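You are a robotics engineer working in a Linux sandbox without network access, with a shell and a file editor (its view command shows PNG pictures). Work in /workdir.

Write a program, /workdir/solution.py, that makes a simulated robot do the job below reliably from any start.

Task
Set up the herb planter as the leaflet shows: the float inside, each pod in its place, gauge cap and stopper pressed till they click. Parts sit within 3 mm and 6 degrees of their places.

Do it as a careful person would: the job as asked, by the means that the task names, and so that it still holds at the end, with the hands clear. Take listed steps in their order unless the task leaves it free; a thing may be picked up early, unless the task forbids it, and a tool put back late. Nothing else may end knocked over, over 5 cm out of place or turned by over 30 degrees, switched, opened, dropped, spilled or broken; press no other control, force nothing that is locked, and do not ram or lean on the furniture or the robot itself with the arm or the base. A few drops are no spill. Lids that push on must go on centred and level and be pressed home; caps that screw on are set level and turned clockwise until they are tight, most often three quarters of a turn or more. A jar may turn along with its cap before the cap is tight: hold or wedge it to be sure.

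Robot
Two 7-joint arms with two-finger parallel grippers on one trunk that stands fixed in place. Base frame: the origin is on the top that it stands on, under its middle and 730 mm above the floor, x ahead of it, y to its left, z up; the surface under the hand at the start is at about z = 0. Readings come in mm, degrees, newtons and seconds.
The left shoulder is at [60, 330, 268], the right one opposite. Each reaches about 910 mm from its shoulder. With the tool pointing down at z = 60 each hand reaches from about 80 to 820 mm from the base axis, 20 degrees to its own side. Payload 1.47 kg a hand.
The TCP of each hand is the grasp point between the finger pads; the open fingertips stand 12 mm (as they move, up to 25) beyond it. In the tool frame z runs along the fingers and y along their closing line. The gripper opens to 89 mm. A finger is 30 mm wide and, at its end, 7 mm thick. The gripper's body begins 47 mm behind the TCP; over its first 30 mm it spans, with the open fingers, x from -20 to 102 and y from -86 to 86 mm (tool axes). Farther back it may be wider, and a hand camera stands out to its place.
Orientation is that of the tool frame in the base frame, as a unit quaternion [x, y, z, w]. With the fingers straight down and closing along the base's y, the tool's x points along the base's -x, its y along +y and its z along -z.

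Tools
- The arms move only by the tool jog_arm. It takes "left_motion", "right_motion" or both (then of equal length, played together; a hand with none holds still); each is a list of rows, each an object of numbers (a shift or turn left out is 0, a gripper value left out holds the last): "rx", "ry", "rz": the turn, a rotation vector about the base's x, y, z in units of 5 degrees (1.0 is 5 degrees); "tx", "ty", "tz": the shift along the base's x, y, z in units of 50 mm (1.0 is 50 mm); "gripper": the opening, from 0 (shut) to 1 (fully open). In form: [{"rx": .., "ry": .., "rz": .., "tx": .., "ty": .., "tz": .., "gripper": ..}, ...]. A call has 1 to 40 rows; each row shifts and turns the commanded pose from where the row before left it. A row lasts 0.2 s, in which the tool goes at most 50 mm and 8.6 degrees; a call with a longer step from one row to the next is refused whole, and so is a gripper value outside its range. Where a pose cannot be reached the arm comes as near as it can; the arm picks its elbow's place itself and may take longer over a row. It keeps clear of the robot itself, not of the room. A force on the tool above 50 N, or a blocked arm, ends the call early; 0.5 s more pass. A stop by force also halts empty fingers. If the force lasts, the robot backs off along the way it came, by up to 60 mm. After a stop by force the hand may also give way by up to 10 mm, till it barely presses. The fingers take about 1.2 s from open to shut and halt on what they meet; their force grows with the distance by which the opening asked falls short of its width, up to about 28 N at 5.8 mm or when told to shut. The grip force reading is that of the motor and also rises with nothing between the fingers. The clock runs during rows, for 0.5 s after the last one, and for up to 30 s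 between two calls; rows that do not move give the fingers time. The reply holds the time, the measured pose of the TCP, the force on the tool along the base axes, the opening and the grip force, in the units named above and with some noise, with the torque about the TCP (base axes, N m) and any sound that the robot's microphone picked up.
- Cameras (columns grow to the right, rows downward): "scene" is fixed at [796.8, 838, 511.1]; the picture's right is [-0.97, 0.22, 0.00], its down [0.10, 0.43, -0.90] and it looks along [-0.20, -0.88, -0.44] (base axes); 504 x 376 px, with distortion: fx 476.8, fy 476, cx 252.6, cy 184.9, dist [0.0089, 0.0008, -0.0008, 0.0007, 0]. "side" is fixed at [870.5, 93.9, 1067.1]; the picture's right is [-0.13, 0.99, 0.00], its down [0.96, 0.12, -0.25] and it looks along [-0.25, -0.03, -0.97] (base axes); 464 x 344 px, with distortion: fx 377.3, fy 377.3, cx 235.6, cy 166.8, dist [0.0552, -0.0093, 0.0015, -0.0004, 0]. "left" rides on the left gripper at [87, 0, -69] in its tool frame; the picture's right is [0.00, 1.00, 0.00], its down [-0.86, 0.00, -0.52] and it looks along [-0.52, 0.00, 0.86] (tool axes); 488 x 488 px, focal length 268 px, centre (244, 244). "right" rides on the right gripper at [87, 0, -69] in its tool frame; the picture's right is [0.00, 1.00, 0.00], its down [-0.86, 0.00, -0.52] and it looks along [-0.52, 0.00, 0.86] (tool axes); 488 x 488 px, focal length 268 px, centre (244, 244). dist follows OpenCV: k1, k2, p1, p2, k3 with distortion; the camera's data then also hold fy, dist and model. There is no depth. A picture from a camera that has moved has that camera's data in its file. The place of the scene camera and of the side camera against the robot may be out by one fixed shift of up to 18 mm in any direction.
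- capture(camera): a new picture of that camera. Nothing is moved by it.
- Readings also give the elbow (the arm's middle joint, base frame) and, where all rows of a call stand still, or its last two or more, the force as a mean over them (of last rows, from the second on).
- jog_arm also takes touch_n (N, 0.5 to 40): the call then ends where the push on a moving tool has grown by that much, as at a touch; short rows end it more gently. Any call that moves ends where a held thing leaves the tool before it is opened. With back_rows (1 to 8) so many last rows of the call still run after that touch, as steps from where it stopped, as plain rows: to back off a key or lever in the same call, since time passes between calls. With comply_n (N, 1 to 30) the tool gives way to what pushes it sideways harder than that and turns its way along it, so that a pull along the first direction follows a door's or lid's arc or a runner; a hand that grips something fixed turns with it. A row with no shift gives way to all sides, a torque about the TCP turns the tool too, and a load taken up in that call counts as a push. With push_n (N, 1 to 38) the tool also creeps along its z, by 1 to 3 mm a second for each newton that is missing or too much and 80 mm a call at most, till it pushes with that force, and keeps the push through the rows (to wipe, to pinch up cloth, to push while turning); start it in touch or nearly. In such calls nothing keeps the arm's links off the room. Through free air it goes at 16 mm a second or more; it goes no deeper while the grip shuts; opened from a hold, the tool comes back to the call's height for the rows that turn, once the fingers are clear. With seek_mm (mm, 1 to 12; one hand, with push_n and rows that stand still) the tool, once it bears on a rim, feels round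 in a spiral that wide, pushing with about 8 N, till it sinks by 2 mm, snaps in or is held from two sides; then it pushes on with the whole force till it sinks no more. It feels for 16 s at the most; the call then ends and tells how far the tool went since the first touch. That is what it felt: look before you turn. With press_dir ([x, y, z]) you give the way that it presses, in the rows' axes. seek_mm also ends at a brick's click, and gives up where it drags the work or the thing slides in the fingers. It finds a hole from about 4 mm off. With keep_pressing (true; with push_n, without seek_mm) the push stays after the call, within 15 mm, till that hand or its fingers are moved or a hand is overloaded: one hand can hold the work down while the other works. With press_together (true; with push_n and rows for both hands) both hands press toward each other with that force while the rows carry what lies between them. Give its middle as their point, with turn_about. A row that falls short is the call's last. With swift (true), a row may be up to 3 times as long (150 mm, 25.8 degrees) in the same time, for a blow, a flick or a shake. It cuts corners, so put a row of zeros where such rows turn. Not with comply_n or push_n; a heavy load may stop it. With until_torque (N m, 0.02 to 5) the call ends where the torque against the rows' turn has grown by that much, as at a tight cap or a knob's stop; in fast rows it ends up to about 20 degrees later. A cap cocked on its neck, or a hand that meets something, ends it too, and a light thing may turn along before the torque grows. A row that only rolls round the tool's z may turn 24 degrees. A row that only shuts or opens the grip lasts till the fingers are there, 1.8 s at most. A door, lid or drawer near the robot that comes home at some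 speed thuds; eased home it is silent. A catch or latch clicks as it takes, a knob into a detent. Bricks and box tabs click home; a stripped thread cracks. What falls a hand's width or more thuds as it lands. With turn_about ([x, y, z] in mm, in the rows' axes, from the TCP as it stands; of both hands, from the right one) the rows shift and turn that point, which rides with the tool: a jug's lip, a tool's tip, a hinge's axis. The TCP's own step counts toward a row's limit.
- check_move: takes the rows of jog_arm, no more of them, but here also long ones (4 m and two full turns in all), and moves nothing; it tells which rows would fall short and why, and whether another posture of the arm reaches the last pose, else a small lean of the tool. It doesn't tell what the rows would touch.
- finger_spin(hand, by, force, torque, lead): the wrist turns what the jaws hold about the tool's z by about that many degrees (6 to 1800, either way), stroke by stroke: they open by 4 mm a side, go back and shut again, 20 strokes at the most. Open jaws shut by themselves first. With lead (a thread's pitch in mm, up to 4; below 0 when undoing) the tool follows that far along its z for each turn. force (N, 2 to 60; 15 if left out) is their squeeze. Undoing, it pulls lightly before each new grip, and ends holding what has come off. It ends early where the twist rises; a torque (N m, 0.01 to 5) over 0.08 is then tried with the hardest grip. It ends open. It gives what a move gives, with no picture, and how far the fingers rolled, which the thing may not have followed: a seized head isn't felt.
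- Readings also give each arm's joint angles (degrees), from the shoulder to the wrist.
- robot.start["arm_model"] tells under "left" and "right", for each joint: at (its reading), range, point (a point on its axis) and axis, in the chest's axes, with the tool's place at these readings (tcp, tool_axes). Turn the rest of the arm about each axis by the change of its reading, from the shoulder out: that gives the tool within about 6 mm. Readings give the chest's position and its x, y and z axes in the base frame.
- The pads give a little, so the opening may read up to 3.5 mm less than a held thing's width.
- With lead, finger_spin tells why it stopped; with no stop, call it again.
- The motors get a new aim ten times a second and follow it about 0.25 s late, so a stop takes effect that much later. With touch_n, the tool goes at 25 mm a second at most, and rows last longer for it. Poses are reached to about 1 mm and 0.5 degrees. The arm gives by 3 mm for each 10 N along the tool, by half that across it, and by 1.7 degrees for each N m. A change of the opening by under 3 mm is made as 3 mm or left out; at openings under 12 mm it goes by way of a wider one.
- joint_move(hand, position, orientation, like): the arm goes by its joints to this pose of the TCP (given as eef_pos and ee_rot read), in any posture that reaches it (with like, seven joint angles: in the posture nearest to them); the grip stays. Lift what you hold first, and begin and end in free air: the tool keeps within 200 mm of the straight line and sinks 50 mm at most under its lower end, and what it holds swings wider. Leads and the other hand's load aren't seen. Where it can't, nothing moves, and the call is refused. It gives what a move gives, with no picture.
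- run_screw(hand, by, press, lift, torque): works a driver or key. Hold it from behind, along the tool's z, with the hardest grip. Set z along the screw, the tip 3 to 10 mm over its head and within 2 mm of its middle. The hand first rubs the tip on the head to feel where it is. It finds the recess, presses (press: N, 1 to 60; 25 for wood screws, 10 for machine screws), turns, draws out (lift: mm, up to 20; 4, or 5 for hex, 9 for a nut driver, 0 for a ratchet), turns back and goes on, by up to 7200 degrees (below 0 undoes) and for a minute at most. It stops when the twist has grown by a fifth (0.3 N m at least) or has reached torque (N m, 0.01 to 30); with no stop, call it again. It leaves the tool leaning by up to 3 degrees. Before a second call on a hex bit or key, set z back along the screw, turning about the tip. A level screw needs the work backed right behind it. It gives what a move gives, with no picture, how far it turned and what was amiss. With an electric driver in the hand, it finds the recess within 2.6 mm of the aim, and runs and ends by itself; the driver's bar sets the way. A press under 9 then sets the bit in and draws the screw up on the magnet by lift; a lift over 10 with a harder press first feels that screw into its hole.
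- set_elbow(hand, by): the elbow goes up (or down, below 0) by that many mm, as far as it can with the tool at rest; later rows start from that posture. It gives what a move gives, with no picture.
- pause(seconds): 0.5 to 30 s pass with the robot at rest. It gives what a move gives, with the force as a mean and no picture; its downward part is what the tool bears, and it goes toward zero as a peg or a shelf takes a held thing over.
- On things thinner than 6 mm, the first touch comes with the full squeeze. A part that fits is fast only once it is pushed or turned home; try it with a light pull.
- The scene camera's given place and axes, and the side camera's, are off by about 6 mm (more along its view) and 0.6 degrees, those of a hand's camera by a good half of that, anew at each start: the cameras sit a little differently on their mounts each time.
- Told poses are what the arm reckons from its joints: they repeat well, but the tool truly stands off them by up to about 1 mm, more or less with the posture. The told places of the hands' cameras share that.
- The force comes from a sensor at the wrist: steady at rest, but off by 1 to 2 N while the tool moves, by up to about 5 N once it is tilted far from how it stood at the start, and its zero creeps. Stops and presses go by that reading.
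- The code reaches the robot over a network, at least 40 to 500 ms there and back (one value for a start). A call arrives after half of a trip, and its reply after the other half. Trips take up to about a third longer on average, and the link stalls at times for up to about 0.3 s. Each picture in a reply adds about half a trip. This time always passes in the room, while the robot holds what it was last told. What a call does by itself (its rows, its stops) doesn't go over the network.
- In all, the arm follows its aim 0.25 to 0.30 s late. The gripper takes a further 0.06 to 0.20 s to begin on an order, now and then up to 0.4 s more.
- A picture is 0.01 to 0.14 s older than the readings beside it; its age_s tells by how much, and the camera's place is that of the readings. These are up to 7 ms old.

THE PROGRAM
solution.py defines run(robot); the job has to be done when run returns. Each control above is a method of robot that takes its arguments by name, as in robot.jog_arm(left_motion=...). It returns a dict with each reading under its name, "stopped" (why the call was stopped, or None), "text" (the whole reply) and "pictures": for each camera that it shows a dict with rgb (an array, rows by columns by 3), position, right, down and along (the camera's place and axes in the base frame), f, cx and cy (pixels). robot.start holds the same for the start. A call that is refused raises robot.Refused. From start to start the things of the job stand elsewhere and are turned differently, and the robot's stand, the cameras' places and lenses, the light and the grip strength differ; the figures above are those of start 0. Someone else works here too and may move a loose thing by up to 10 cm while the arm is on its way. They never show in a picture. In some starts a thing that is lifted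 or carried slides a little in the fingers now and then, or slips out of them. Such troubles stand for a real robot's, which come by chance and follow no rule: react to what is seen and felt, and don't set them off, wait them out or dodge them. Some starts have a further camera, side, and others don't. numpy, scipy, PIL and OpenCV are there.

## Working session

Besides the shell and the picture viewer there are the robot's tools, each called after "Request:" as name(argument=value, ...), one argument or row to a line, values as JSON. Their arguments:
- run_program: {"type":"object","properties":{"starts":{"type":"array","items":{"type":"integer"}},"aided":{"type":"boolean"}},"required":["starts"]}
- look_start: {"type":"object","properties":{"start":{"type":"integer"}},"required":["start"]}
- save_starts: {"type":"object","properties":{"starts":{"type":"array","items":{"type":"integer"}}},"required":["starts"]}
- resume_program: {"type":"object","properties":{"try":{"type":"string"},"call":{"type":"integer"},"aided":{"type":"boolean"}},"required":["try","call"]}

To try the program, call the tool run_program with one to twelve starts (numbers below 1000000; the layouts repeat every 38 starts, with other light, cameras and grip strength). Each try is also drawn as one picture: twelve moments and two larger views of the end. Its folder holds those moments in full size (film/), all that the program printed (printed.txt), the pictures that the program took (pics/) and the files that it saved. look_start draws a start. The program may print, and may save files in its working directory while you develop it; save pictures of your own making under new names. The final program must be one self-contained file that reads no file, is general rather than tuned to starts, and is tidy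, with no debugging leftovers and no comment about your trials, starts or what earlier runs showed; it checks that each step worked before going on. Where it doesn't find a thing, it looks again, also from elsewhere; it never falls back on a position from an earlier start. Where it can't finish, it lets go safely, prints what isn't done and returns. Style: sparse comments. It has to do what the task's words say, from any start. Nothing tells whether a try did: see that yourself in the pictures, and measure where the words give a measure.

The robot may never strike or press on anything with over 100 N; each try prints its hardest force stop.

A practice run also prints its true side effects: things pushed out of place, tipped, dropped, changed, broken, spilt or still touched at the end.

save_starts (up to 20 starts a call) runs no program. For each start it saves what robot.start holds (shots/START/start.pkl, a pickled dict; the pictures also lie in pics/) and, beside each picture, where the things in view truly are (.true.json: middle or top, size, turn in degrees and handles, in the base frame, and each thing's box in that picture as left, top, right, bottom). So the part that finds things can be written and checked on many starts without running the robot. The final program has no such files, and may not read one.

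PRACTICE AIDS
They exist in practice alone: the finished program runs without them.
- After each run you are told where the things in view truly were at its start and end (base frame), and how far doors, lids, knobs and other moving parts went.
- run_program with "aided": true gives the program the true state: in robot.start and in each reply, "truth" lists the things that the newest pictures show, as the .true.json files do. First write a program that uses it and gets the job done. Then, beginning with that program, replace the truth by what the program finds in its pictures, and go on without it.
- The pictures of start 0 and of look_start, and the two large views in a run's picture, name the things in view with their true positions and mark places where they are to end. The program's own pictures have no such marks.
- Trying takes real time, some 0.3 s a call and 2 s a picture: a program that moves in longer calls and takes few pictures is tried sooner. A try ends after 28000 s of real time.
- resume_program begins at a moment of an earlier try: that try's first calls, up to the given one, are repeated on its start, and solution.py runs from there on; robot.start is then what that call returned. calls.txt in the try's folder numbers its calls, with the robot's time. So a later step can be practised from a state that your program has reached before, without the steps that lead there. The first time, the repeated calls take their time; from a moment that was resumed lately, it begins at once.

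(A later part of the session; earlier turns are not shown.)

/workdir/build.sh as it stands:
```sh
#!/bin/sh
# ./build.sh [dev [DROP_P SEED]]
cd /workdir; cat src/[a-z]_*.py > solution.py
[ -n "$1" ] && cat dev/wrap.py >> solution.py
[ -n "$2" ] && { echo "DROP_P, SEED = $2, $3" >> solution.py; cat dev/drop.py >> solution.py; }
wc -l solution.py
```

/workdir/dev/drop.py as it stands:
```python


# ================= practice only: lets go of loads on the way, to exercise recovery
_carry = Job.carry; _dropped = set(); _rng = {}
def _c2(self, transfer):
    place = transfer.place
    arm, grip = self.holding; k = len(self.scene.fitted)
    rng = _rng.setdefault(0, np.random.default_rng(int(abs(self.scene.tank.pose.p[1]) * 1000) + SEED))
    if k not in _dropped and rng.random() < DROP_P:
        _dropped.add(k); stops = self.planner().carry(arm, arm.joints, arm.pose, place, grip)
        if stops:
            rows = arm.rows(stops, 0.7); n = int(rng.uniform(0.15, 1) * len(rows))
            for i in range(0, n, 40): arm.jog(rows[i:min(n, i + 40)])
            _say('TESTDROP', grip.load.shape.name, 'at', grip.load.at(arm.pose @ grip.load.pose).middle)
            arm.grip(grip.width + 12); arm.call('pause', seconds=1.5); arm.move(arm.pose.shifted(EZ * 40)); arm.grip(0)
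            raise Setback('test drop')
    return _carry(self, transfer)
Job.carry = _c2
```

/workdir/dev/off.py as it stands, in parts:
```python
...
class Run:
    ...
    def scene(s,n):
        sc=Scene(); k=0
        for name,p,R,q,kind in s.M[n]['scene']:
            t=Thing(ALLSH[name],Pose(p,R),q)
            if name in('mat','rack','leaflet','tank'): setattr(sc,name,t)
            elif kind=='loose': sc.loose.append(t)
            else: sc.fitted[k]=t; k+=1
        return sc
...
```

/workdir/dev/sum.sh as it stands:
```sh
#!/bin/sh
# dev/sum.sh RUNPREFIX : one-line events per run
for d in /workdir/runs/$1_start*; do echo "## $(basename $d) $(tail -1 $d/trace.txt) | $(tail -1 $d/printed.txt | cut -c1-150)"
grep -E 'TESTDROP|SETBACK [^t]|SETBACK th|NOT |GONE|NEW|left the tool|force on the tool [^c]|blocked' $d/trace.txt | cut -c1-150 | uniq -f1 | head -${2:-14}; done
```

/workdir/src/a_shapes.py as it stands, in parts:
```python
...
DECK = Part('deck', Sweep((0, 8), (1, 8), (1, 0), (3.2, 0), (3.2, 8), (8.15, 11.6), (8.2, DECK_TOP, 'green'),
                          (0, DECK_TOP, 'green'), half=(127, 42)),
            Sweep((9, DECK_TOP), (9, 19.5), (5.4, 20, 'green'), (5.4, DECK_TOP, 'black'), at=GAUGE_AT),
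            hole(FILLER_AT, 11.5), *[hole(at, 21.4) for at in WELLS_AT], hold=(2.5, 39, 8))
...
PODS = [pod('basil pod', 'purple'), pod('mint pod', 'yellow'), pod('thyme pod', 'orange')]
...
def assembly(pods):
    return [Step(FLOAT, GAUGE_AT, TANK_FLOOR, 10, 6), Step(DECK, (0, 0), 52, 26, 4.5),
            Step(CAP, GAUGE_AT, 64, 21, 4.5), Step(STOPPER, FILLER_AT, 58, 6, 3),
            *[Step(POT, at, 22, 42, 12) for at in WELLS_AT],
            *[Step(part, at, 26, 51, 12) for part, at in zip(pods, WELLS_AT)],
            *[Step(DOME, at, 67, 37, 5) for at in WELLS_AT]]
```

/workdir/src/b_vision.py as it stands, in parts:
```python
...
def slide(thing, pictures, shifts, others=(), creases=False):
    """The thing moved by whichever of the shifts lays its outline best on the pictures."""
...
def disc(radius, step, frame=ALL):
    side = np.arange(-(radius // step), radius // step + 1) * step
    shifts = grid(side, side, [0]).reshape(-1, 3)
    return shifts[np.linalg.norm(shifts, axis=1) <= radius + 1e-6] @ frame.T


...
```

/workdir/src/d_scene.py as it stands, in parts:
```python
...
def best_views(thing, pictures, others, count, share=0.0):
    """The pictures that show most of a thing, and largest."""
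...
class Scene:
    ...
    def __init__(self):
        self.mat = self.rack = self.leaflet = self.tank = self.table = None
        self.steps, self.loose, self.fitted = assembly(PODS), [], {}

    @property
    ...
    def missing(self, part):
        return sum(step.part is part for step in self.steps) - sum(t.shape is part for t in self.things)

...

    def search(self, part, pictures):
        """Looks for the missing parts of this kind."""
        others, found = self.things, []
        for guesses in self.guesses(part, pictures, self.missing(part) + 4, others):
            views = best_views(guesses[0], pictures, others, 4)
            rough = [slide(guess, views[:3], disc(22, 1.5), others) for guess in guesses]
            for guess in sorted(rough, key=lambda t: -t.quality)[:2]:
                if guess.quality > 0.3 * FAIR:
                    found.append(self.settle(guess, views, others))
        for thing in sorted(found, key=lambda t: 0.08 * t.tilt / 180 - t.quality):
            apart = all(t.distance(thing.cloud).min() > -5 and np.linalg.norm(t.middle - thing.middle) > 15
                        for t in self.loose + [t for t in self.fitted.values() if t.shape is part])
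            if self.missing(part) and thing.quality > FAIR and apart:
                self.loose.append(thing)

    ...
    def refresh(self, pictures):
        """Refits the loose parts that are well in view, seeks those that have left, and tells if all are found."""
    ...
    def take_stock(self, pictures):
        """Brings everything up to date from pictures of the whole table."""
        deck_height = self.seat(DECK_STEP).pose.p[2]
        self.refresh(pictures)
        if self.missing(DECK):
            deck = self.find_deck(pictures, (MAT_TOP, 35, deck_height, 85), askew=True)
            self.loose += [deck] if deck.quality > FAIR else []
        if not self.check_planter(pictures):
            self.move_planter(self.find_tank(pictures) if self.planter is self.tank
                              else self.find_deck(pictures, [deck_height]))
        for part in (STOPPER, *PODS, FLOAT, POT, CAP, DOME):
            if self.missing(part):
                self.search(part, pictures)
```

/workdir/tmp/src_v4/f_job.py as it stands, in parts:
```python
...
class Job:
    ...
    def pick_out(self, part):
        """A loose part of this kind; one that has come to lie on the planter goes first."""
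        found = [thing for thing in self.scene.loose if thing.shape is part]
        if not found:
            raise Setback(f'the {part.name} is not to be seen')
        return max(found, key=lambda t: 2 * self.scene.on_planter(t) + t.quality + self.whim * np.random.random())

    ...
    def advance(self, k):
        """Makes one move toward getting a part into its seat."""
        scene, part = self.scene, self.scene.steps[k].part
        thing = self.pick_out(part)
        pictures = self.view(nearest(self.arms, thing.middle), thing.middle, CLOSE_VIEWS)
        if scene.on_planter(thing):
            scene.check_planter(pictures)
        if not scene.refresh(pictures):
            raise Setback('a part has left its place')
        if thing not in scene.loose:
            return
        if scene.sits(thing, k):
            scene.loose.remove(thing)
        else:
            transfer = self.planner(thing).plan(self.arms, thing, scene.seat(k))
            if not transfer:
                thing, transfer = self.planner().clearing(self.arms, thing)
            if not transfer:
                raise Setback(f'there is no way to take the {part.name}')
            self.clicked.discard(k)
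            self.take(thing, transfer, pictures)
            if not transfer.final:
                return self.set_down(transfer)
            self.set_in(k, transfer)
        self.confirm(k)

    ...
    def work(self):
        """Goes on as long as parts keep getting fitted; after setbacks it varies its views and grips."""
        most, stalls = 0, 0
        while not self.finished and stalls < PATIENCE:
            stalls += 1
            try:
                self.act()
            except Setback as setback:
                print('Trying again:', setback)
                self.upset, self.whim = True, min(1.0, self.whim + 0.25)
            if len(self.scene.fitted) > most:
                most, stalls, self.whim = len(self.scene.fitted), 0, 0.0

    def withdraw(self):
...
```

View /workdir/tmp/a.png

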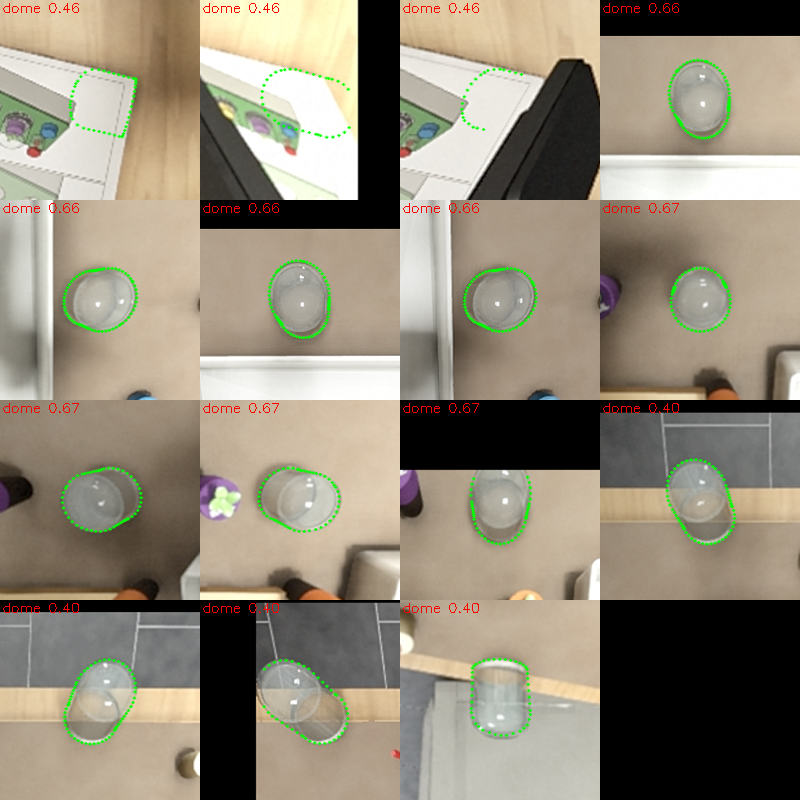

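```bash
cd /workdir && python - <<'E'
s=open('src/d_scene.py').read()
def rep(a,b):
    global s
    assert s.count(a)==1,a
    s=s.replace(a,b)
rep("""        self.steps, self.loose, self.fitted = assembly(PODS), [], {}
""","""        self.steps, self.loose, self.fitted, self.tried = assembly(PODS), [], {}, []
""")
rep('''    def search(self, part, pictures):
        """Looks for the missing parts of this kind."""
        others, found = self.things, []
''','''    def doubt(self, thing):
        """How often a part has been sought in vain at this place."""
        return sum(np.linalg.norm(thing.middle - place) < 25 for place in self.tried)

    def search(self, part, pictures):
        """Looks for the missing parts of this kind."""
        def worth(thing):
            witnesses = len(best_views(thing, pictures, others, 3, share=0.65))
            return thing.quality + 0.05 * (witnesses - self.doubt(thing)) - 0.08 * thing.tilt / 180

        others, found = self.things, []
''')
rep("""            rough = [slide(guess, views[:3], disc(22, 1.5), others) for guess in guesses]
""","""            shifts = disc(10 if part.clear and len(guesses) > 1 else 22, 1.5)
            rough = [slide(guess, views[:3], shifts, others) for guess in guesses]
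""")
rep("for thing in sorted(found, key=lambda t: 0.08 * t.tilt / 180 - t.quality):","for thing in sorted(found, key=worth, reverse=True):")
rep("""        self.refresh(pictures)
        if self.missing(DECK):
""","""        self.loose = [thing for thing in self.loose if self.doubt(thing) < 3]
        self.refresh(pictures)
        if self.missing(DECK):
""")
open('src/d_scene.py','w').write(s)
s=open('src/f_job.py').read()
rep("""        thing = self.pick_out(part)
""","""        thing = self.pick_out(part)
        scene.tried.append(thing.middle)
""")
rep("""                most, stalls, self.whim = len(self.scene.fitted), 0, 0.0
""","""                most, stalls, self.whim, self.scene.tried = len(self.scene.fitted), 0, 0.0, []
""")
open('src/f_job.py','w').write(s)
E
./build.sh && (python tmp/d1.py 16 5 8 11 121 > tmp/o1.txt 2>&1 &  python tmp/d1.py 136 145 150 165 178 > tmp/o2.txt 2>&1; wait); cat tmp/o1.txt tmp/o2.txt; awk 'length>120' src/*.py; cat dev/wrap.py | head -90
```

```text
1727 solution.py
16 tank 0.89 deck[0.93] stop[0.56] basi[0.51] mint[0.37] thym[0.57] floa[0.62] net [0.54 0.50 0.48] gaug[0.43] dome[0.69 0.66 0.39] 42s
5 tank 0.88 deck[0.92] stop[0.63] basi[0.57] mint[0.68] thym[0.60] floa[0.60] net [0.61 0.60 0.59] gaug[0.65] dome[0.74 0.64 0.62] 38s
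8 tank 0.91 deck[0.93] stop[0.69] basi[0.63] mint[0.52] thym[0.48] floa[0.69] net [0.67 0.65 0.63] gaug[0.50] dome[0.68 0.66 0.57] 36s
11 tank 0.91 deck[0.89] stop[0.68] basi[0.52] mint[0.57] thym[0.56] floa[0.63] net [0.70 0.60 0.58] gaug[0.56] dome[0.71 0.69 0.67] 58s
121 tank 0.85 deck[0.92] stop[0.62] basi[0.51] mint[0.48] thym[0.52] floa[0.63] net [0.60 0.55 0.44] gaug[0.58] dome[0.67 0.57 0.53] 59s
136 tank 0.87 deck[0.91] stop[0.63] basi[0.58] mint[0.71] thym[0.67] floa[0.65] net [0.67 0.53 0.52] gaug[0.63] dome[0.74 0.67 0.67] 47s
145 tank 0.85 deck[0.94] stop[0.62] basi[0.51] mint[0.39] thym[0.40] floa[0.66] net [0.64 0.61 0.57] gaug[0.46] dome[0.66 0.62 0.58] 40s
150 tank 0.84 deck[0.93] stop[0.67] basi[0.53] mint[0.37] thym[0.38] floa[0.66] net [0.58 0.58 0.41] gaug[0.53] dome[0.70 0.68 0.70] 43s
165 tank 0.88 deck[0.92] stop[0.58] basi[0.59] mint[0.49] thym[0.50] floa[0.67] net [0.69 0.65 0.57] gaug[0.52] dome[0.63 0.57 0.58] 62s
178 tank 0.79 deck[0.91] stop[0.54] basi[0.40] mint[0.43] thym[0.47] floa[0.65] net [0.58 0.49 0.48] gaug[0.36] dome[0.64 0.50 0.54] 45s


# ================= development wrapper (never part of the final program)
import pickle, time, functools as _ft
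np.set_printoptions(precision=1, suppress=True, linewidth=200)
_S = dict(n=0, tag='', job=None, truth=[], t0=time.time()); _LOG = []; _F = open('trace.txt', 'w')
_N = {'float': 'float', 'deck': 'deck', 'net pot': 'net pot', 'basil pod': 'purple', 'mint pod': 'yellow', 'thyme pod': 'orange', 'dome': 'dome', 'gauge cap': 'gauge', 'stopper': 'stopper', 'tank': 'tank'}
def _say(*a):
    print('%4d' % _S['n'], *a, file=_F, flush=True)
def _terr(t):
    c = [np.array(x['centre']) for x in _S['truth'] if _N.get(t.shape.name, '?') in x['name']]
    if not c: return ''
    d = min((t.middle - x for x in c), key=np.linalg.norm); return 'err%s' % d
def _th(t): return '%s@%s t%.0f q%.2f %s' % (t.shape.name, t.middle, t.tilt, t.quality, _terr(t))
def _snap(sc): return [(t.shape.name, t.pose.p.copy(), t.pose.R.copy(), t.quality, 'loose' if t in sc.loose else 'fixed') for t in sc.things + [sc.mat] if t]
_call = Arm.call
def _c(self, control, **kw):
    _S['n'] += 1; r = _call(self, control, **kw)
    if r.get('truth') and control == 'capture':
        names = {x['name'] for x in r['truth']}; _S['truth'] = r['truth'] + [x for x in _S['truth'] if x['name'] not in names]
    if control == 'capture':
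        j = _S['job']; h = j.holding
        _LOG.append(dict(n=_S['n'], hand=self.side, tool=(self.pose.p, self.pose.R), width=self.width, tag=_S['tag'], truth=r.get('truth'), mount=(self.camera.mount.p, self.camera.mount.R), cast=self.camera.cast, scene=_snap(j.scene), load=h and (h[1].load.shape.name, h[1].load.pose.p, h[1].load.pose.R)))
    elif r.get('stopped') or r.get('heard') or 'push_n' in kw:
        _say('   ', control, {k: v for k, v in kw.items() if k in ('touch_n', 'push_n', 'seek_mm')}, self.pose.p - (_S['place'].p if _S.get('place') else 0), 'F', self.reading('wrist_force'), 'w%.1f' % self.width, str(r.get('stopped')).replace('the force on the tool changed by as much as was asked', 'touch').split('; the comm')[0][:110], r.get('heard') or '')
    return r
Arm.call = _c
def _wrap(cls, name, before=None, after=None, tag=False):
    f = getattr(cls, name)
    @_ft.wraps(f)
    def g(self, *a, **k):
        old = _S['tag']
        if tag: _S['tag'] = name
        if before: before(self, *a, **k)
        try: r = f(self, *a, **k)
        except Setback as e:
            if name == 'act': _say('SETBACK', e)
            raise
        finally: _S['tag'] = old
        if after: after(self, r, *a, **k)
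        return r
    setattr(cls, name, g)
def _dump(j, *a):
    pickle.dump(_LOG, open('meta.pkl', 'wb')); pickle.dump(_MV, open('moves.pkl', 'wb'))
def _adv(j, k):
    _dump(j); _say('== step', k, j.scene.steps[k].part.name, 't=%.0f real %.0f cpu %.0f' % (j.arms[0].readings['t'], time.time() - _S['t0'], time.process_time()))
_wrap(Job, 'advance', _adv, tag=True)
_wrap(Job, 'get_bearings', None, lambda j, r: _say('bearings', [(a.camera.mount.p, turn_of(a.camera.mount.R)) for a in j.arms], *['\n       ' + _th(t) for t in j.scene.things]), tag=True)
_wrap(Job, 'recover', lambda j: _say('recover'), lambda j, r: _say('stock', *['\n       ' + _th(t) for t in j.scene.loose]), tag=True)
def _take(j, t, tr, P):
    pl = j.planner(t); g = tr.grip
    _say('take', _th(t), tr.arm.side, 'lean %.0f->%.0f twist %.0f->%.0f gap %.0f' % (angle(g.pose.axis, -EZ), angle(tr.place.axis, -EZ), tr.arm.twist(g.pose), tr.arm.twist(tr.place), pl.gaps(g.pose, g.opening, pl.clouds).min()), '' if tr.final else 'to %s t%.0f' % (tr.goal.middle, tr.goal.tilt))
_wrap(Job, 'take', _take, lambda j, r, t, tr, P: _say('    held w%.1f' % tr.arm.width, j.holding[1].load.pose.p - tr.grip.load.pose.p, 'q', np.degrees(tr.arm.joints).round()), tag=True)
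def _cl0(j): _S['l0'] = j.holding[1].load
def _cl1(j, r):
    a, g = j.holding; _say('    load q%.2f' % g.load.quality, 'd', g.load.pose.p - _S['l0'].pose.p, 'turn', turn_of(g.load.pose.R @ _S['l0'].pose.R.T), _terr(g.load.at(a.pose @ g.load.pose)))
_wrap(Job, 'check_load', _cl0, _cl1)
def _mp(sc, f): _say('    planter q%.2f' % f.quality, 'd', f.pose.p - sc.planter.pose.p, '%.2f' % turn_of(f.pose.R @ sc.planter.pose.R.T)[2], _terr(f)[:-1].rsplit(' ', 1)[0])
_wrap(Scene, 'move_planter', _mp)
def _lg(j):
    a, g = j.holding; k = _S.get('k'); t = g.load.at(a.pose @ g.load.pose)
    _say('    let go', t.pose.p - (j.scene.seat(k).pose.p if k is not None else 0), 'tilt %.1f' % t.tilt)
_wrap(Job, 'let_go', _lg)
_wrap(Job, 'set_in', lambda j, k, p: _S.update(k=k), lambda j, r, k, p: _S.update(k=None), tag=True)
_wrap(Job, 'set_down', lambda j, g: _S.update(k=None), tag=True)
_fit = fit
def fit(*a, **k):
    r = _fit(*a, **k)
    if _S['tag'] == 'confirm' and r.shape is not _S['job'].scene.planter.shape:
        s = _S['job'].scene.seat(_S['ck']); _say('    confirm q%.2f' % r.quality, r.middle - s.middle, 'tilt %.1f' % r.tilt, _terr(s))
    return r
_wrap(Job, 'confirm', lambda j, k: _S.update(ck=k), lambda j, r, k: r or _say('NOT SEATED'), tag=True)
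_wrap(Job, 'press', None, lambda j, r, k: _say('    pressed', j.clicked), tag=True)
_wrap(Job, 'survey', tag=True)
_wrap(Job, 'act')
_wrap(Job, 'inspect', lambda j: _say('== inspect'))
def _fi0(j, step, place): _S['place'] = place
_wrap(Job, 'feel_in', _fi0, lambda j, r, s, p: (_S.update(place=None), r or _say('NOT IN')))
_MV = []
def _mv0(a, *s, **k): _S['p0'] = a.pose.p
_wrap(Arm, 'move', _mv0, lambda a, r, *s, **k: _MV.append((_S['n'], a.side, _S['p0'], s[-1].p, a.pose.p, turn_of(a.pose.R @ s[-1].R.T))))
def _rf0(sc, P): _S['before'] = list(sc.loose)
def _rf1(sc, r, P):
    for t in _S['before']:
        if t not in sc.loose: _say('    GONE', _th(t))
    for t in sc.loose:
        if t not in _S['before']: _say('    NEW', _th(t))
_wrap(Scene, 'refresh', _rf0, _rf1)
_wrap(Job, '__init__', lambda j, r: _S.update(job=j))
_run = run
```

```bash
cd /workdir && rm -rf tmp/src_v5 && cp -r src tmp/src_v5 && ./build.sh dev && df -h . | tail -1 && du -sh runs
```

```text
1822 solution.py
/dev/vda        252G  3.9G   78G   5% /
2.3G	runs
```

Request:
run_program(
  starts=[168,117],
  aided=true,
)

```text
start 168: the program ran to its end; ended at 1286 s after 662 calls; force stops 0; side effects: none; picture: runs/023_start168/film.png
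truly, at the start (base frame, mm): level float middle [709.0, 85.0, 48.0], turned -34.0 degrees; green planter deck middle [634.0, -190.0, 18.0], turned -81.0 degrees; black net pot middle [495.0, -305.0, 36.0], turned 90.0 degrees; purple basil pod middle [607.0, 371.0, 47.0], turned -65.0 degrees; clear dome middle [593.0, 97.0, 34.0], turned 154.0 degrees; black net pot middle [486.0, -229.0, 36.0], turned -14.0 degrees; yellow mint pod middle [357.0, 303.0, 39.0], turned -147.0 degrees; clear dome middle [600.0, 286.0, 34.0], turned -111.0 degrees; black net pot middle [495.0, -129.0, 36.0], turned 90.0 degrees; orange thyme pod middle [504.0, 264.0, 47.0], turned 136.0 degrees; clear dome middle [760.0, 187.0, 32.0], turned -178.0 degrees; gauge cap middle [712.0, 349.0, 21.0], turned -78.0 degrees; blue filler stopper middle [651.0, -18.0, 19.0], turned 81.0 degrees; white planter tank middle [495.0, 75.0, 38.0], turned 90.0 degrees; herb planter leaflet middle [227.0, 15.0, 133.0], turned 75.0 degrees; brown potting mat middle [585.0, 75.0, 12.0], turned 90.0 degrees
truly, at the end (base frame, mm): level float middle [474.0, -34.0, 53.0], turned -84.0 degrees; green planter deck middle [496.0, 76.0, 70.0], turned 90.0 degrees; black net pot middle [496.0, 163.0, 58.0], turned 160.0 degrees; purple basil pod middle [497.0, 23.0, 73.0], turned -129.0 degrees; clear dome middle [495.0, 23.0, 101.0], turned 84.0 degrees; black net pot middle [496.0, 93.0, 58.0], turned -4.0 degrees; yellow mint pod middle [496.0, 94.0, 73.0], turned -156.0 degrees; clear dome middle [496.0, 93.0, 101.0], turned -121.0 degrees; black net pot middle [496.0, 23.0, 58.0], turned 101.0 degrees; orange thyme pod middle [495.0, 163.0, 73.0], turned 146.0 degrees; clear dome middle [496.0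, 163.0, 101.0], turned 151.0 degrees; gauge cap middle [474.0, -33.0, 89.0], turned 102.0 degrees; blue filler stopper middle [516.0, -32.0, 77.0], turned 70.0 degrees
Trying again: the left arm stopped: stopped in row 10 (left hand): the held thing left the tool; the commanded pose is now the measured one
Trying again: the right arm stopped: stopped in row 6 (right hand): the held thing left the tool; the commanded pose is now the measured one
The planter is set up.

start 117: the program ran to its end; ended at 1248 s after 709 calls; force stops 0; side effects: none; picture: runs/023_start117/film.png
truly, at the start (base frame, mm): level float middle [621.0, 126.0, 48.0], turned 23.0 degrees; green planter deck middle [595.0, -240.0, 18.0], turned 90.0 degrees; black net pot middle [481.0, -385.0, 36.0], turned -7.0 degrees; purple basil pod middle [654.0, 328.0, 47.0], turned -161.0 degrees; clear dome middle [565.0, -33.0, 34.0], turned 17.0 degrees; black net pot middle [445.0, -267.0, 36.0], turned 90.0 degrees; yellow mint pod middle [379.0, 286.0, 47.0], turned -87.0 degrees; clear dome middle [505.0, 288.0, 34.0], turned 166.0 degrees; black net pot middle [424.0, -153.0, 36.0], turned -92.0 degrees; orange thyme pod middle [503.0, 212.0, 47.0], turned 34.0 degrees; clear dome middle [510.0, 421.0, 34.0], turned -64.0 degrees; gauge cap middle [686.0, 194.0, 21.0], turned 99.0 degrees; blue filler stopper middle [689.0, -125.0, 19.0], turned 90.0 degrees; herb planter leaflet middle [226.0, -17.0, 133.0], turned 95.0 degrees; white planter tank middle [445.0, 25.0, 38.0], turned 90.0 degrees; brown potting mat middle [535.0, 25.0, 12.0], turned 90.0 degrees
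truly, at the end (base frame, mm): level float middle [423.0, -82.0, 53.0], turned 96.0 degrees; green planter deck middle [445.0, 25.0, 70.0], turned 90.0 degrees; black net pot middle [445.0, -28.0, 58.0], turned 66.0 degrees; purple basil pod middle [444.0, -27.0, 73.0], turned 152.0 degrees; clear dome middle [446.0, 44.0, 101.0], turned -13.0 degrees; black net pot middle [446.0, 113.0, 58.0], turned 155.0 degrees; yellow mint pod middle [445.0, 43.0, 73.0], turned -98.0 degrees; clear dome middle [445.0, -28.0, 101.0], turned 96.0 degrees; black net pot middle [446.0, 44.0, 58.0], turned -104.0 degrees; orange thyme pod middle [445.0, 113.0, 73.0], turned 44.0 degrees; clear dome middle [446.0, 113.0, 101.0], turned -95.0 degrees; gauge cap middle [424.0, -83.0, 89.0], turned -102.0 degrees; blue filler stopper middle [466.0, -83.0, 77.0], turned 80.0 degrees; pizza roll middle [386.0, -337.0, -117.0], turned -90.0 degrees; pizza roll middle [294.0, -337.0, -117.0], turned 50.0 degrees
Trying again: the left arm stopped: stopped in row 12 (left hand): the held thing left the tool; the commanded pose is now the measured one
Trying again: the right arm stopped: stopped in row 4 (right hand): the held thing left the tool; the commanded pose is now the measured one
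Trying again: the left arm stopped: stopped in row 6 (left hand): the held thing left the tool; the commanded pose is now the measured one
The planter is set up.
```

```bash
cd /workdir && dev/sum.sh 023 | cut -c1-200 | head -60; python dev/endpos.py 023; grep -n -B8 SETBACK runs/023_start117/trace.txt runs/023_start168/trace.txt | cut -c1-230
```

```text
## 023_start117  709 end t=1248 real 1405 cpu 145 | The planter is set up.
  67     jog_arm {} [466.7 -36.5 188.6] F [0.1 0.7 0.1] w0.0 stopped in row 12 (left hand): the held thing left the tool thud
  67 SETBACK the left arm stopped: stopped in row 12 (left hand): the held thing left the tool; the commanded pose is now the measured one
 385     jog_arm {} [ 444.1 -267.7  165.1] F [ 0.1  0.5 -0.3] w20.4 stopped in row 4 (right hand): the held thing left the tool 
 385 SETBACK the right arm stopped: stopped in row 4 (right hand): the held thing left the tool; the commanded pose is now the measured one
 463     jog_arm {} [651.8 326.8 199.1] F [0.1 0.3 0.2] w0.0 stopped in row 6 (left hand): the held thing left the tool 
 463 SETBACK the left arm stopped: stopped in row 6 (left hand): the held thing left the tool; the commanded pose is now the measured one
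## 023_start168  662 end t=1286 real 1424 cpu 133 | The planter is set up.
  67     jog_arm {} [616.8  40.7 190.9] F [0.4 0.6 0.1] w0.0 stopped in row 10 (left hand): the held thing left the tool thud
  67 SETBACK the left arm stopped: stopped in row 10 (left hand): the held thing left the tool; the commanded pose is now the measured one
 388     jog_arm {} [ 495.5 -296.6  190.9] F [ 0.4 -0.2 -0.3] w7.6 stopped in row 6 (right hand): the held thing left the tool thud
 388 SETBACK the right arm stopped: stopped in row 6 (right hand): the held thing left the tool; the commanded pose is now the measured one
float 2 off [1.5 1.9 2. ] tilt [0. 0. 0.] mean [ 0.  -0.5]
pot 6 off [1.  1.2 1.4] tilt [0. 0. 0.] mean [ 0.3 -0.5]
pod 6 off [0.5 1.4 1.4] tilt [0. 0. 0.] mean [-0.2 -0.3]
dome 6 off [1.  1.4 1.4] tilt [0. 0. 0.] mean [ 0.2 -0.5]
gauge 2 off [1. 1. 1.] tilt [0. 0. 0.] mean [ 0.5 -0.5]
stopper 2 off [0.5 0.9 1. ] tilt [0. 0. 0.] mean [0.5 0. ]
runs/023_start117/trace.txt-15-       gauge cap@[685.2 193.7  20.6] t90 q0.51 err[-0.8 -0.3 -0.4] 
runs/023_start117/trace.txt-16-       dome@[566.8 -33.3  33.5] t0 q0.68 err[ 1.8 -0.3 -0.5] 
runs/023_start117/trace.txt-17-       dome@[504.8 287.4  33.5] t0 q0.67 err[-0.2 -0.6 -0.5] 
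runs/023_start117/trace.txt-18-       dome@[509.6 420.   33.5] t0 q0.64 err[-0.4 -1.  -0.5]
runs/023_start117/trace.txt-19-  51 == step 0 float t=77 real 134 cpu 57
runs/023_start117/trace.txt-20-  55 take float@[620.8 125.5  48. ] t0 q0.74 err[-0.2 -0.5 -0. ] left lean 0->0 twist -40->-41 gap 20 
runs/023_start117/trace.txt-21-  66     held w6.1 [-1.   0.  -0.3] q [ 19.  31.   2.  95.  -1.  54. -40.]
runs/023_start117/trace.txt-22-  67     jog_arm {} [466.7 -36.5 188.6] F [0.1 0.7 0.1] w0.0 stopped in row 12 (left hand): the held thing left the tool thud
runs/023_start117/trace.txt:23:  67 SETBACK the left arm stopped: stopped in row 12 (left hand): the held thing left the tool; the commanded pose is now the measured one
--
runs/023_start117/trace.txt-129- 355     let go [ 0.7 -0.1  0.2] tilt 0.4
runs/023_start117/trace.txt-130- 366     planter q0.75 d [0.1 0.1 0. ] -0.01 err[0.3 0.4 0.
runs/023_start117/trace.txt-131- 366     confirm q0.78 [ 0.1 -0.6 -0. ] tilt 0.0 err[-0.7  0.4 -0.5]
runs/023_start117/trace.txt-132- 366     confirm q0.78 [-0.1 -0.5 -0.1] tilt 0.9 err[-0.7  0.4 -0.5]
runs/023_start117/trace.txt-133- 366 == step 6 net pot t=652 real 747 cpu 97
runs/023_start117/trace.txt-134- 373 take net pot@[ 445.2 -266.7   35.5] t0 q0.72 err[ 0.2  0.3 -0.5] right lean 0->0 twist 36->6 gap 20 
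runs/023_start117/trace.txt-135- 384     held w41.6 [-0.1  0.  -0.1] q [ 18.  -2.  -9. 144.   0.  38. -36.]
runs/023_start117/trace.txt-136- 385     jog_arm {} [ 444.1 -267.7  165.1] F [ 0.1  0.5 -0.3] w20.4 stopped in row 4 (right hand): the held thing left the tool 
runs/023_start117/trace.txt:137: 385 SETBACK the right arm stopped: stopped in row 4 (right hand): the held thing left the tool; the commanded pose is now the measured one
--
runs/023_start117/trace.txt-157- 438     let go [0.4 0.6 0.1] tilt 0.4
runs/023_start117/trace.txt-158- 447     planter q0.81 d [-0.7 -0.3  0. ] -0.13 err[0.1 0.3 0.
runs/023_start117/trace.txt-159- 447     confirm q0.76 [ 0.6 -0.   0. ] tilt 0.0 err[-0.9 -0.7 -0.5]
runs/023_start117/trace.txt-160- 447     confirm q0.77 [0.4 0.1 0.1] tilt 1.1 err[-0.9 -0.7 -0.5]
runs/023_start117/trace.txt-161- 447 == step 7 basil pod t=786 real 877 cpu 114
runs/023_start117/trace.txt-162- 451 take basil pod@[653.5 327.4  47. ] t0 q0.71 err[-0.5 -0.6 -0. ] left lean 0->0 twist -60->-27 gap 20 
runs/023_start117/trace.txt-163- 462     held w31.5 [0.6 0.  0.6] q [ 10.  32. -12.  95.   8.  54. -65.]
runs/023_start117/trace.txt-164- 463     jog_arm {} [651.8 326.8 199.1] F [0.1 0.3 0.2] w0.0 stopped in row 6 (left hand): the held thing left the tool 
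runs/023_start117/trace.txt:165: 463 SETBACK the left arm stopped: stopped in row 6 (left hand): the held thing left the tool; the commanded pose is now the measured one
--
runs/023_start168/trace.txt-15-       gauge cap@[711.4 349.1  20.6] t90 q0.49 err[-0.6  0.1 -0.4] 
runs/023_start168/trace.txt-16-       dome@[600.1 285.1  33.5] t0 q0.63 err[ 0.1 -0.9 -0.5] 
runs/023_start168/trace.txt-17-       dome@[594.   97.   33.5] t0 q0.56 err[ 1.  -0.  -0.5] 
runs/023_start168/trace.txt-18-       dome@[759.6 186.5  32.1] t17 q0.37 err[-0.4 -0.5  0.1]
runs/023_start168/trace.txt-19-  51 == step 0 float t=88 real 135 cpu 56
runs/023_start168/trace.txt-20-  55 take float@[708.9  83.9  48. ] t0 q0.72 err[-0.1 -1.1 -0. ] left lean 8->8 twist -9->-59 gap 20 
runs/023_start168/trace.txt-21-  66     held w6.1 [0.  0.  0.1] q [ 21.  44.  -1.  74.   2.  53. -11.]
runs/023_start168/trace.txt-22-  67     jog_arm {} [616.8  40.7 190.9] F [0.4 0.6 0.1] w0.0 stopped in row 10 (left hand): the held thing left the tool thud
runs/023_start168/trace.txt:23:  67 SETBACK the left arm stopped: stopped in row 10 (left hand): the held thing left the tool; the commanded pose is now the measured one
--
runs/023_start168/trace.txt-131- 360     let go [ 0.8 -0.2  0.4] tilt 0.2
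runs/023_start168/trace.txt-132- 369     planter q0.71 d [-0.2 -0.1 -0. ] 0.03 err[-0.4 -0.8 -0.
runs/023_start168/trace.txt-133- 369     confirm q0.76 [ 1.1 -0.2 -0. ] tilt 0.0 err[-1.4  0.2 -0.5]
runs/023_start168/trace.txt-134- 369     confirm q0.78 [ 0.8 -0.1 -0.2] tilt 1.0 err[-1.4  0.2 -0.5]
runs/023_start168/trace.txt-135- 369 == step 6 net pot t=720 real 778 cpu 94
runs/023_start168/trace.txt-136- 376 take net pot@[ 495.3 -305.2   35.5] t0 q0.64 err[ 0.3 -0.2 -0.5] right lean 0->0 twist 42->6 gap 20 
runs/023_start168/trace.txt-137- 387     held w41.6 [-0.8  0.   0.4] q [ 11.   6.  -8. 134.   1.  40. -42.]
runs/023_start168/trace.txt-138- 388     jog_arm {} [ 495.5 -296.6  190.9] F [ 0.4 -0.2 -0.3] w7.6 stopped in row 6 (right hand): the held thing left the tool thud
runs/023_start168/trace.txt:139: 388 SETBACK the right arm stopped: stopped in row 6 (right hand): the held thing left the tool; the commanded pose is now the measured one
```

View /workdir/runs/023_start117/film.png

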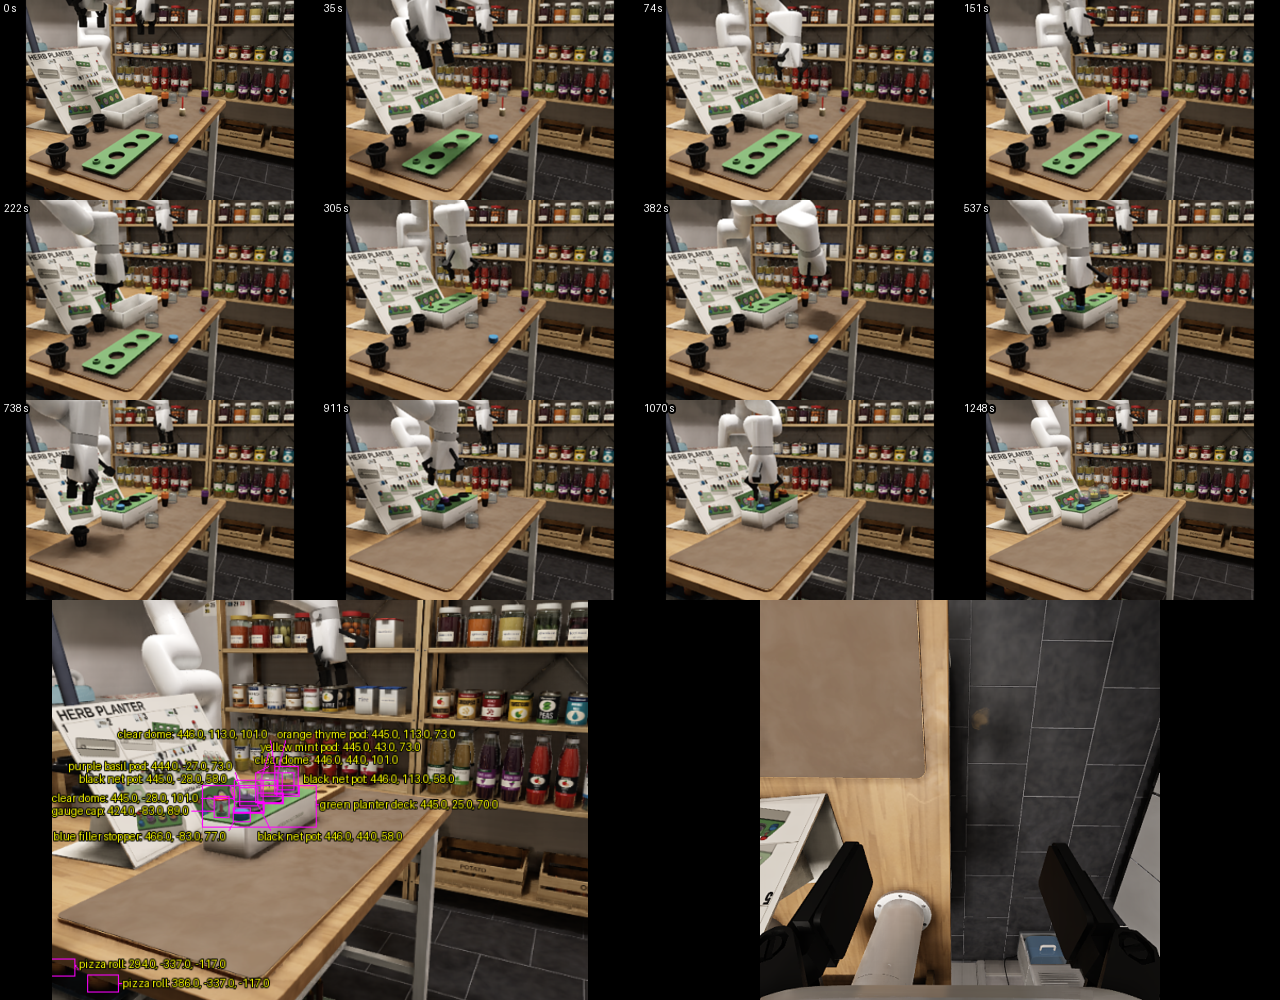

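```bash
cd /workdir && ./build.sh && python - <<'E'
import ast,re,collections
src=open('solution.py').read(); t=ast.parse(src)
words=collections.Counter(re.findall(r'[A-Za-z_]\w*',src))
names=set()
for n in ast.walk(t):
    if isinstance(n,(ast.FunctionDef,ast.ClassDef)): names.add(n.name)
    if isinstance(n,ast.Name) and isinstance(n.ctx,ast.Store): names.add(n.id)
    if isinstance(n,ast.Attribute) and isinstance(n.ctx,ast.Store): names.add(n.attr)
    if isinstance(n,ast.arg): names.add(n.arg)
    if isinstance(n,ast.alias): names.add((n.asname or n.name))
print('once:',[n for n in names if words[n]<2])
for f in ast.walk(t):
    if isinstance(f,ast.FunctionDef):
        st={n.id for n in ast.walk(f) if isinstance(n,ast.Name) and isinstance(n.ctx,ast.Store)}|{a.arg for a in f.args.args}
        ld={n.id for n in ast.walk(f) if isinstance(n,ast.Name) and isinstance(n.ctx,ast.Load)}
        u=st-ld-{'_','self'}
        if u: print(f.name,u)
E
grep -n "truth\|open(\|pickle\|print(\|#" solution.py; sed -n 308,342p solution.py; md5sum solution.py
```

```text
1727 solution.py
once: ['__matmul__']
edges {'eye', 'step'}
18:# ---------------------------------------------------------------- geometry
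252:# ---------------------------------------------------------------- the kit
299:# Where a part sits on the tank; how far above that it begins to pass what it fits into or over; and
300:# how far above that it is caught, so that it can be let go.
313:# ---------------------------------------------------------------- the gripper's shape
336:# ---------------------------------------------------------------- pictures
610:# ---------------------------------------------------------------- the arms
789:# ---------------------------------------------------------------- finding things
1085:# ---------------------------------------------------------------- planning
1092:# The tool's pose on a thing, the thing in the tool's frame, and the direction from which the hand comes.
1359:# ---------------------------------------------------------------- the job
1703:                print('Trying again:', setback)
1727:    print('Not done: ' + ', '.join(faults) if faults else 'The planter is set up.')
            *[Step(POT, at, 22, 42, 12) for at in WELLS_AT],
            *[Step(part, at, 26, 51, 12) for part, at in zip(pods, WELLS_AT)],
            *[Step(DOME, at, 67, 37, 5) for at in WELLS_AT]]


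# ---------------------------------------------------------------- the gripper's shape

def fingertip(width):
    """How far the fingertips stand beyond the TCP at this opening."""
    return float(np.interp(width, (0, 20, 40, 60, 75, 89), (23.7, 24.2, 23.2, 20.3, 16.6, 11.6)))


@functools.lru_cache(maxsize=256)
def gripper_boxes(width):
    """Low and high corners, in the tool frame, of boxes that make up the hand; the fingers come first."""
    tip, w = fingertip(width), width / 2
    link = np.interp(width, (0, 30, 60, 89), (51, 64, 75, 85))
    one_side = [((-15, w, tip - 8), (15, w + 7, tip)), ((-15, w, tip - 40), (15, w + 13, tip - 8)),
                ((-14, w, tip - 54), (14, w + 19, tip - 38)), ((-9, w, tip - 66), (9, (w + 19 + link) / 2, tip - 50)),
                ((-9, w, -82), (9, link, tip - 60))]
    boxes = []
    for (x0, y0, z0), (x1, y1, z1) in one_side:
        boxes += [((x0, y0, z0), (x1, y1, z1)), ((x0, -y1, z0), (x1, -y0, z1))]
    boxes += [((-27, -50, -85), (27, 50, -47)), ((-36, -50, -150), (36, 50, -85)), ((-58, -18, -121), (-30, 18, -84)),
              ((36, -14, -125), (80, 14, -88)), ((76, -16, -102), (103, 16, -65)), ((-44, -52, -200), (44, 52, -150))]
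    return np.array(boxes, float)


# ---------------------------------------------------------------- pictures

HUES = {'green': (-130, 22, 0.22), 'yellow': (-85, 14, 0.45), 'orange': (-46, 12, 0.55), 'red': (-5, 16, 0.45),
        'purple': (52, 25, 0.25), 'blue': (150, 25, 0.18)}
MAT_CHROMA = np.array([0.155, -0.16])
SLOPE_UNITS = 64
FLAT = (8, 8, 0.01, 0.001, 0.001, 8)
54e3139cada2172880937769d24ae5f2  solution.py
```

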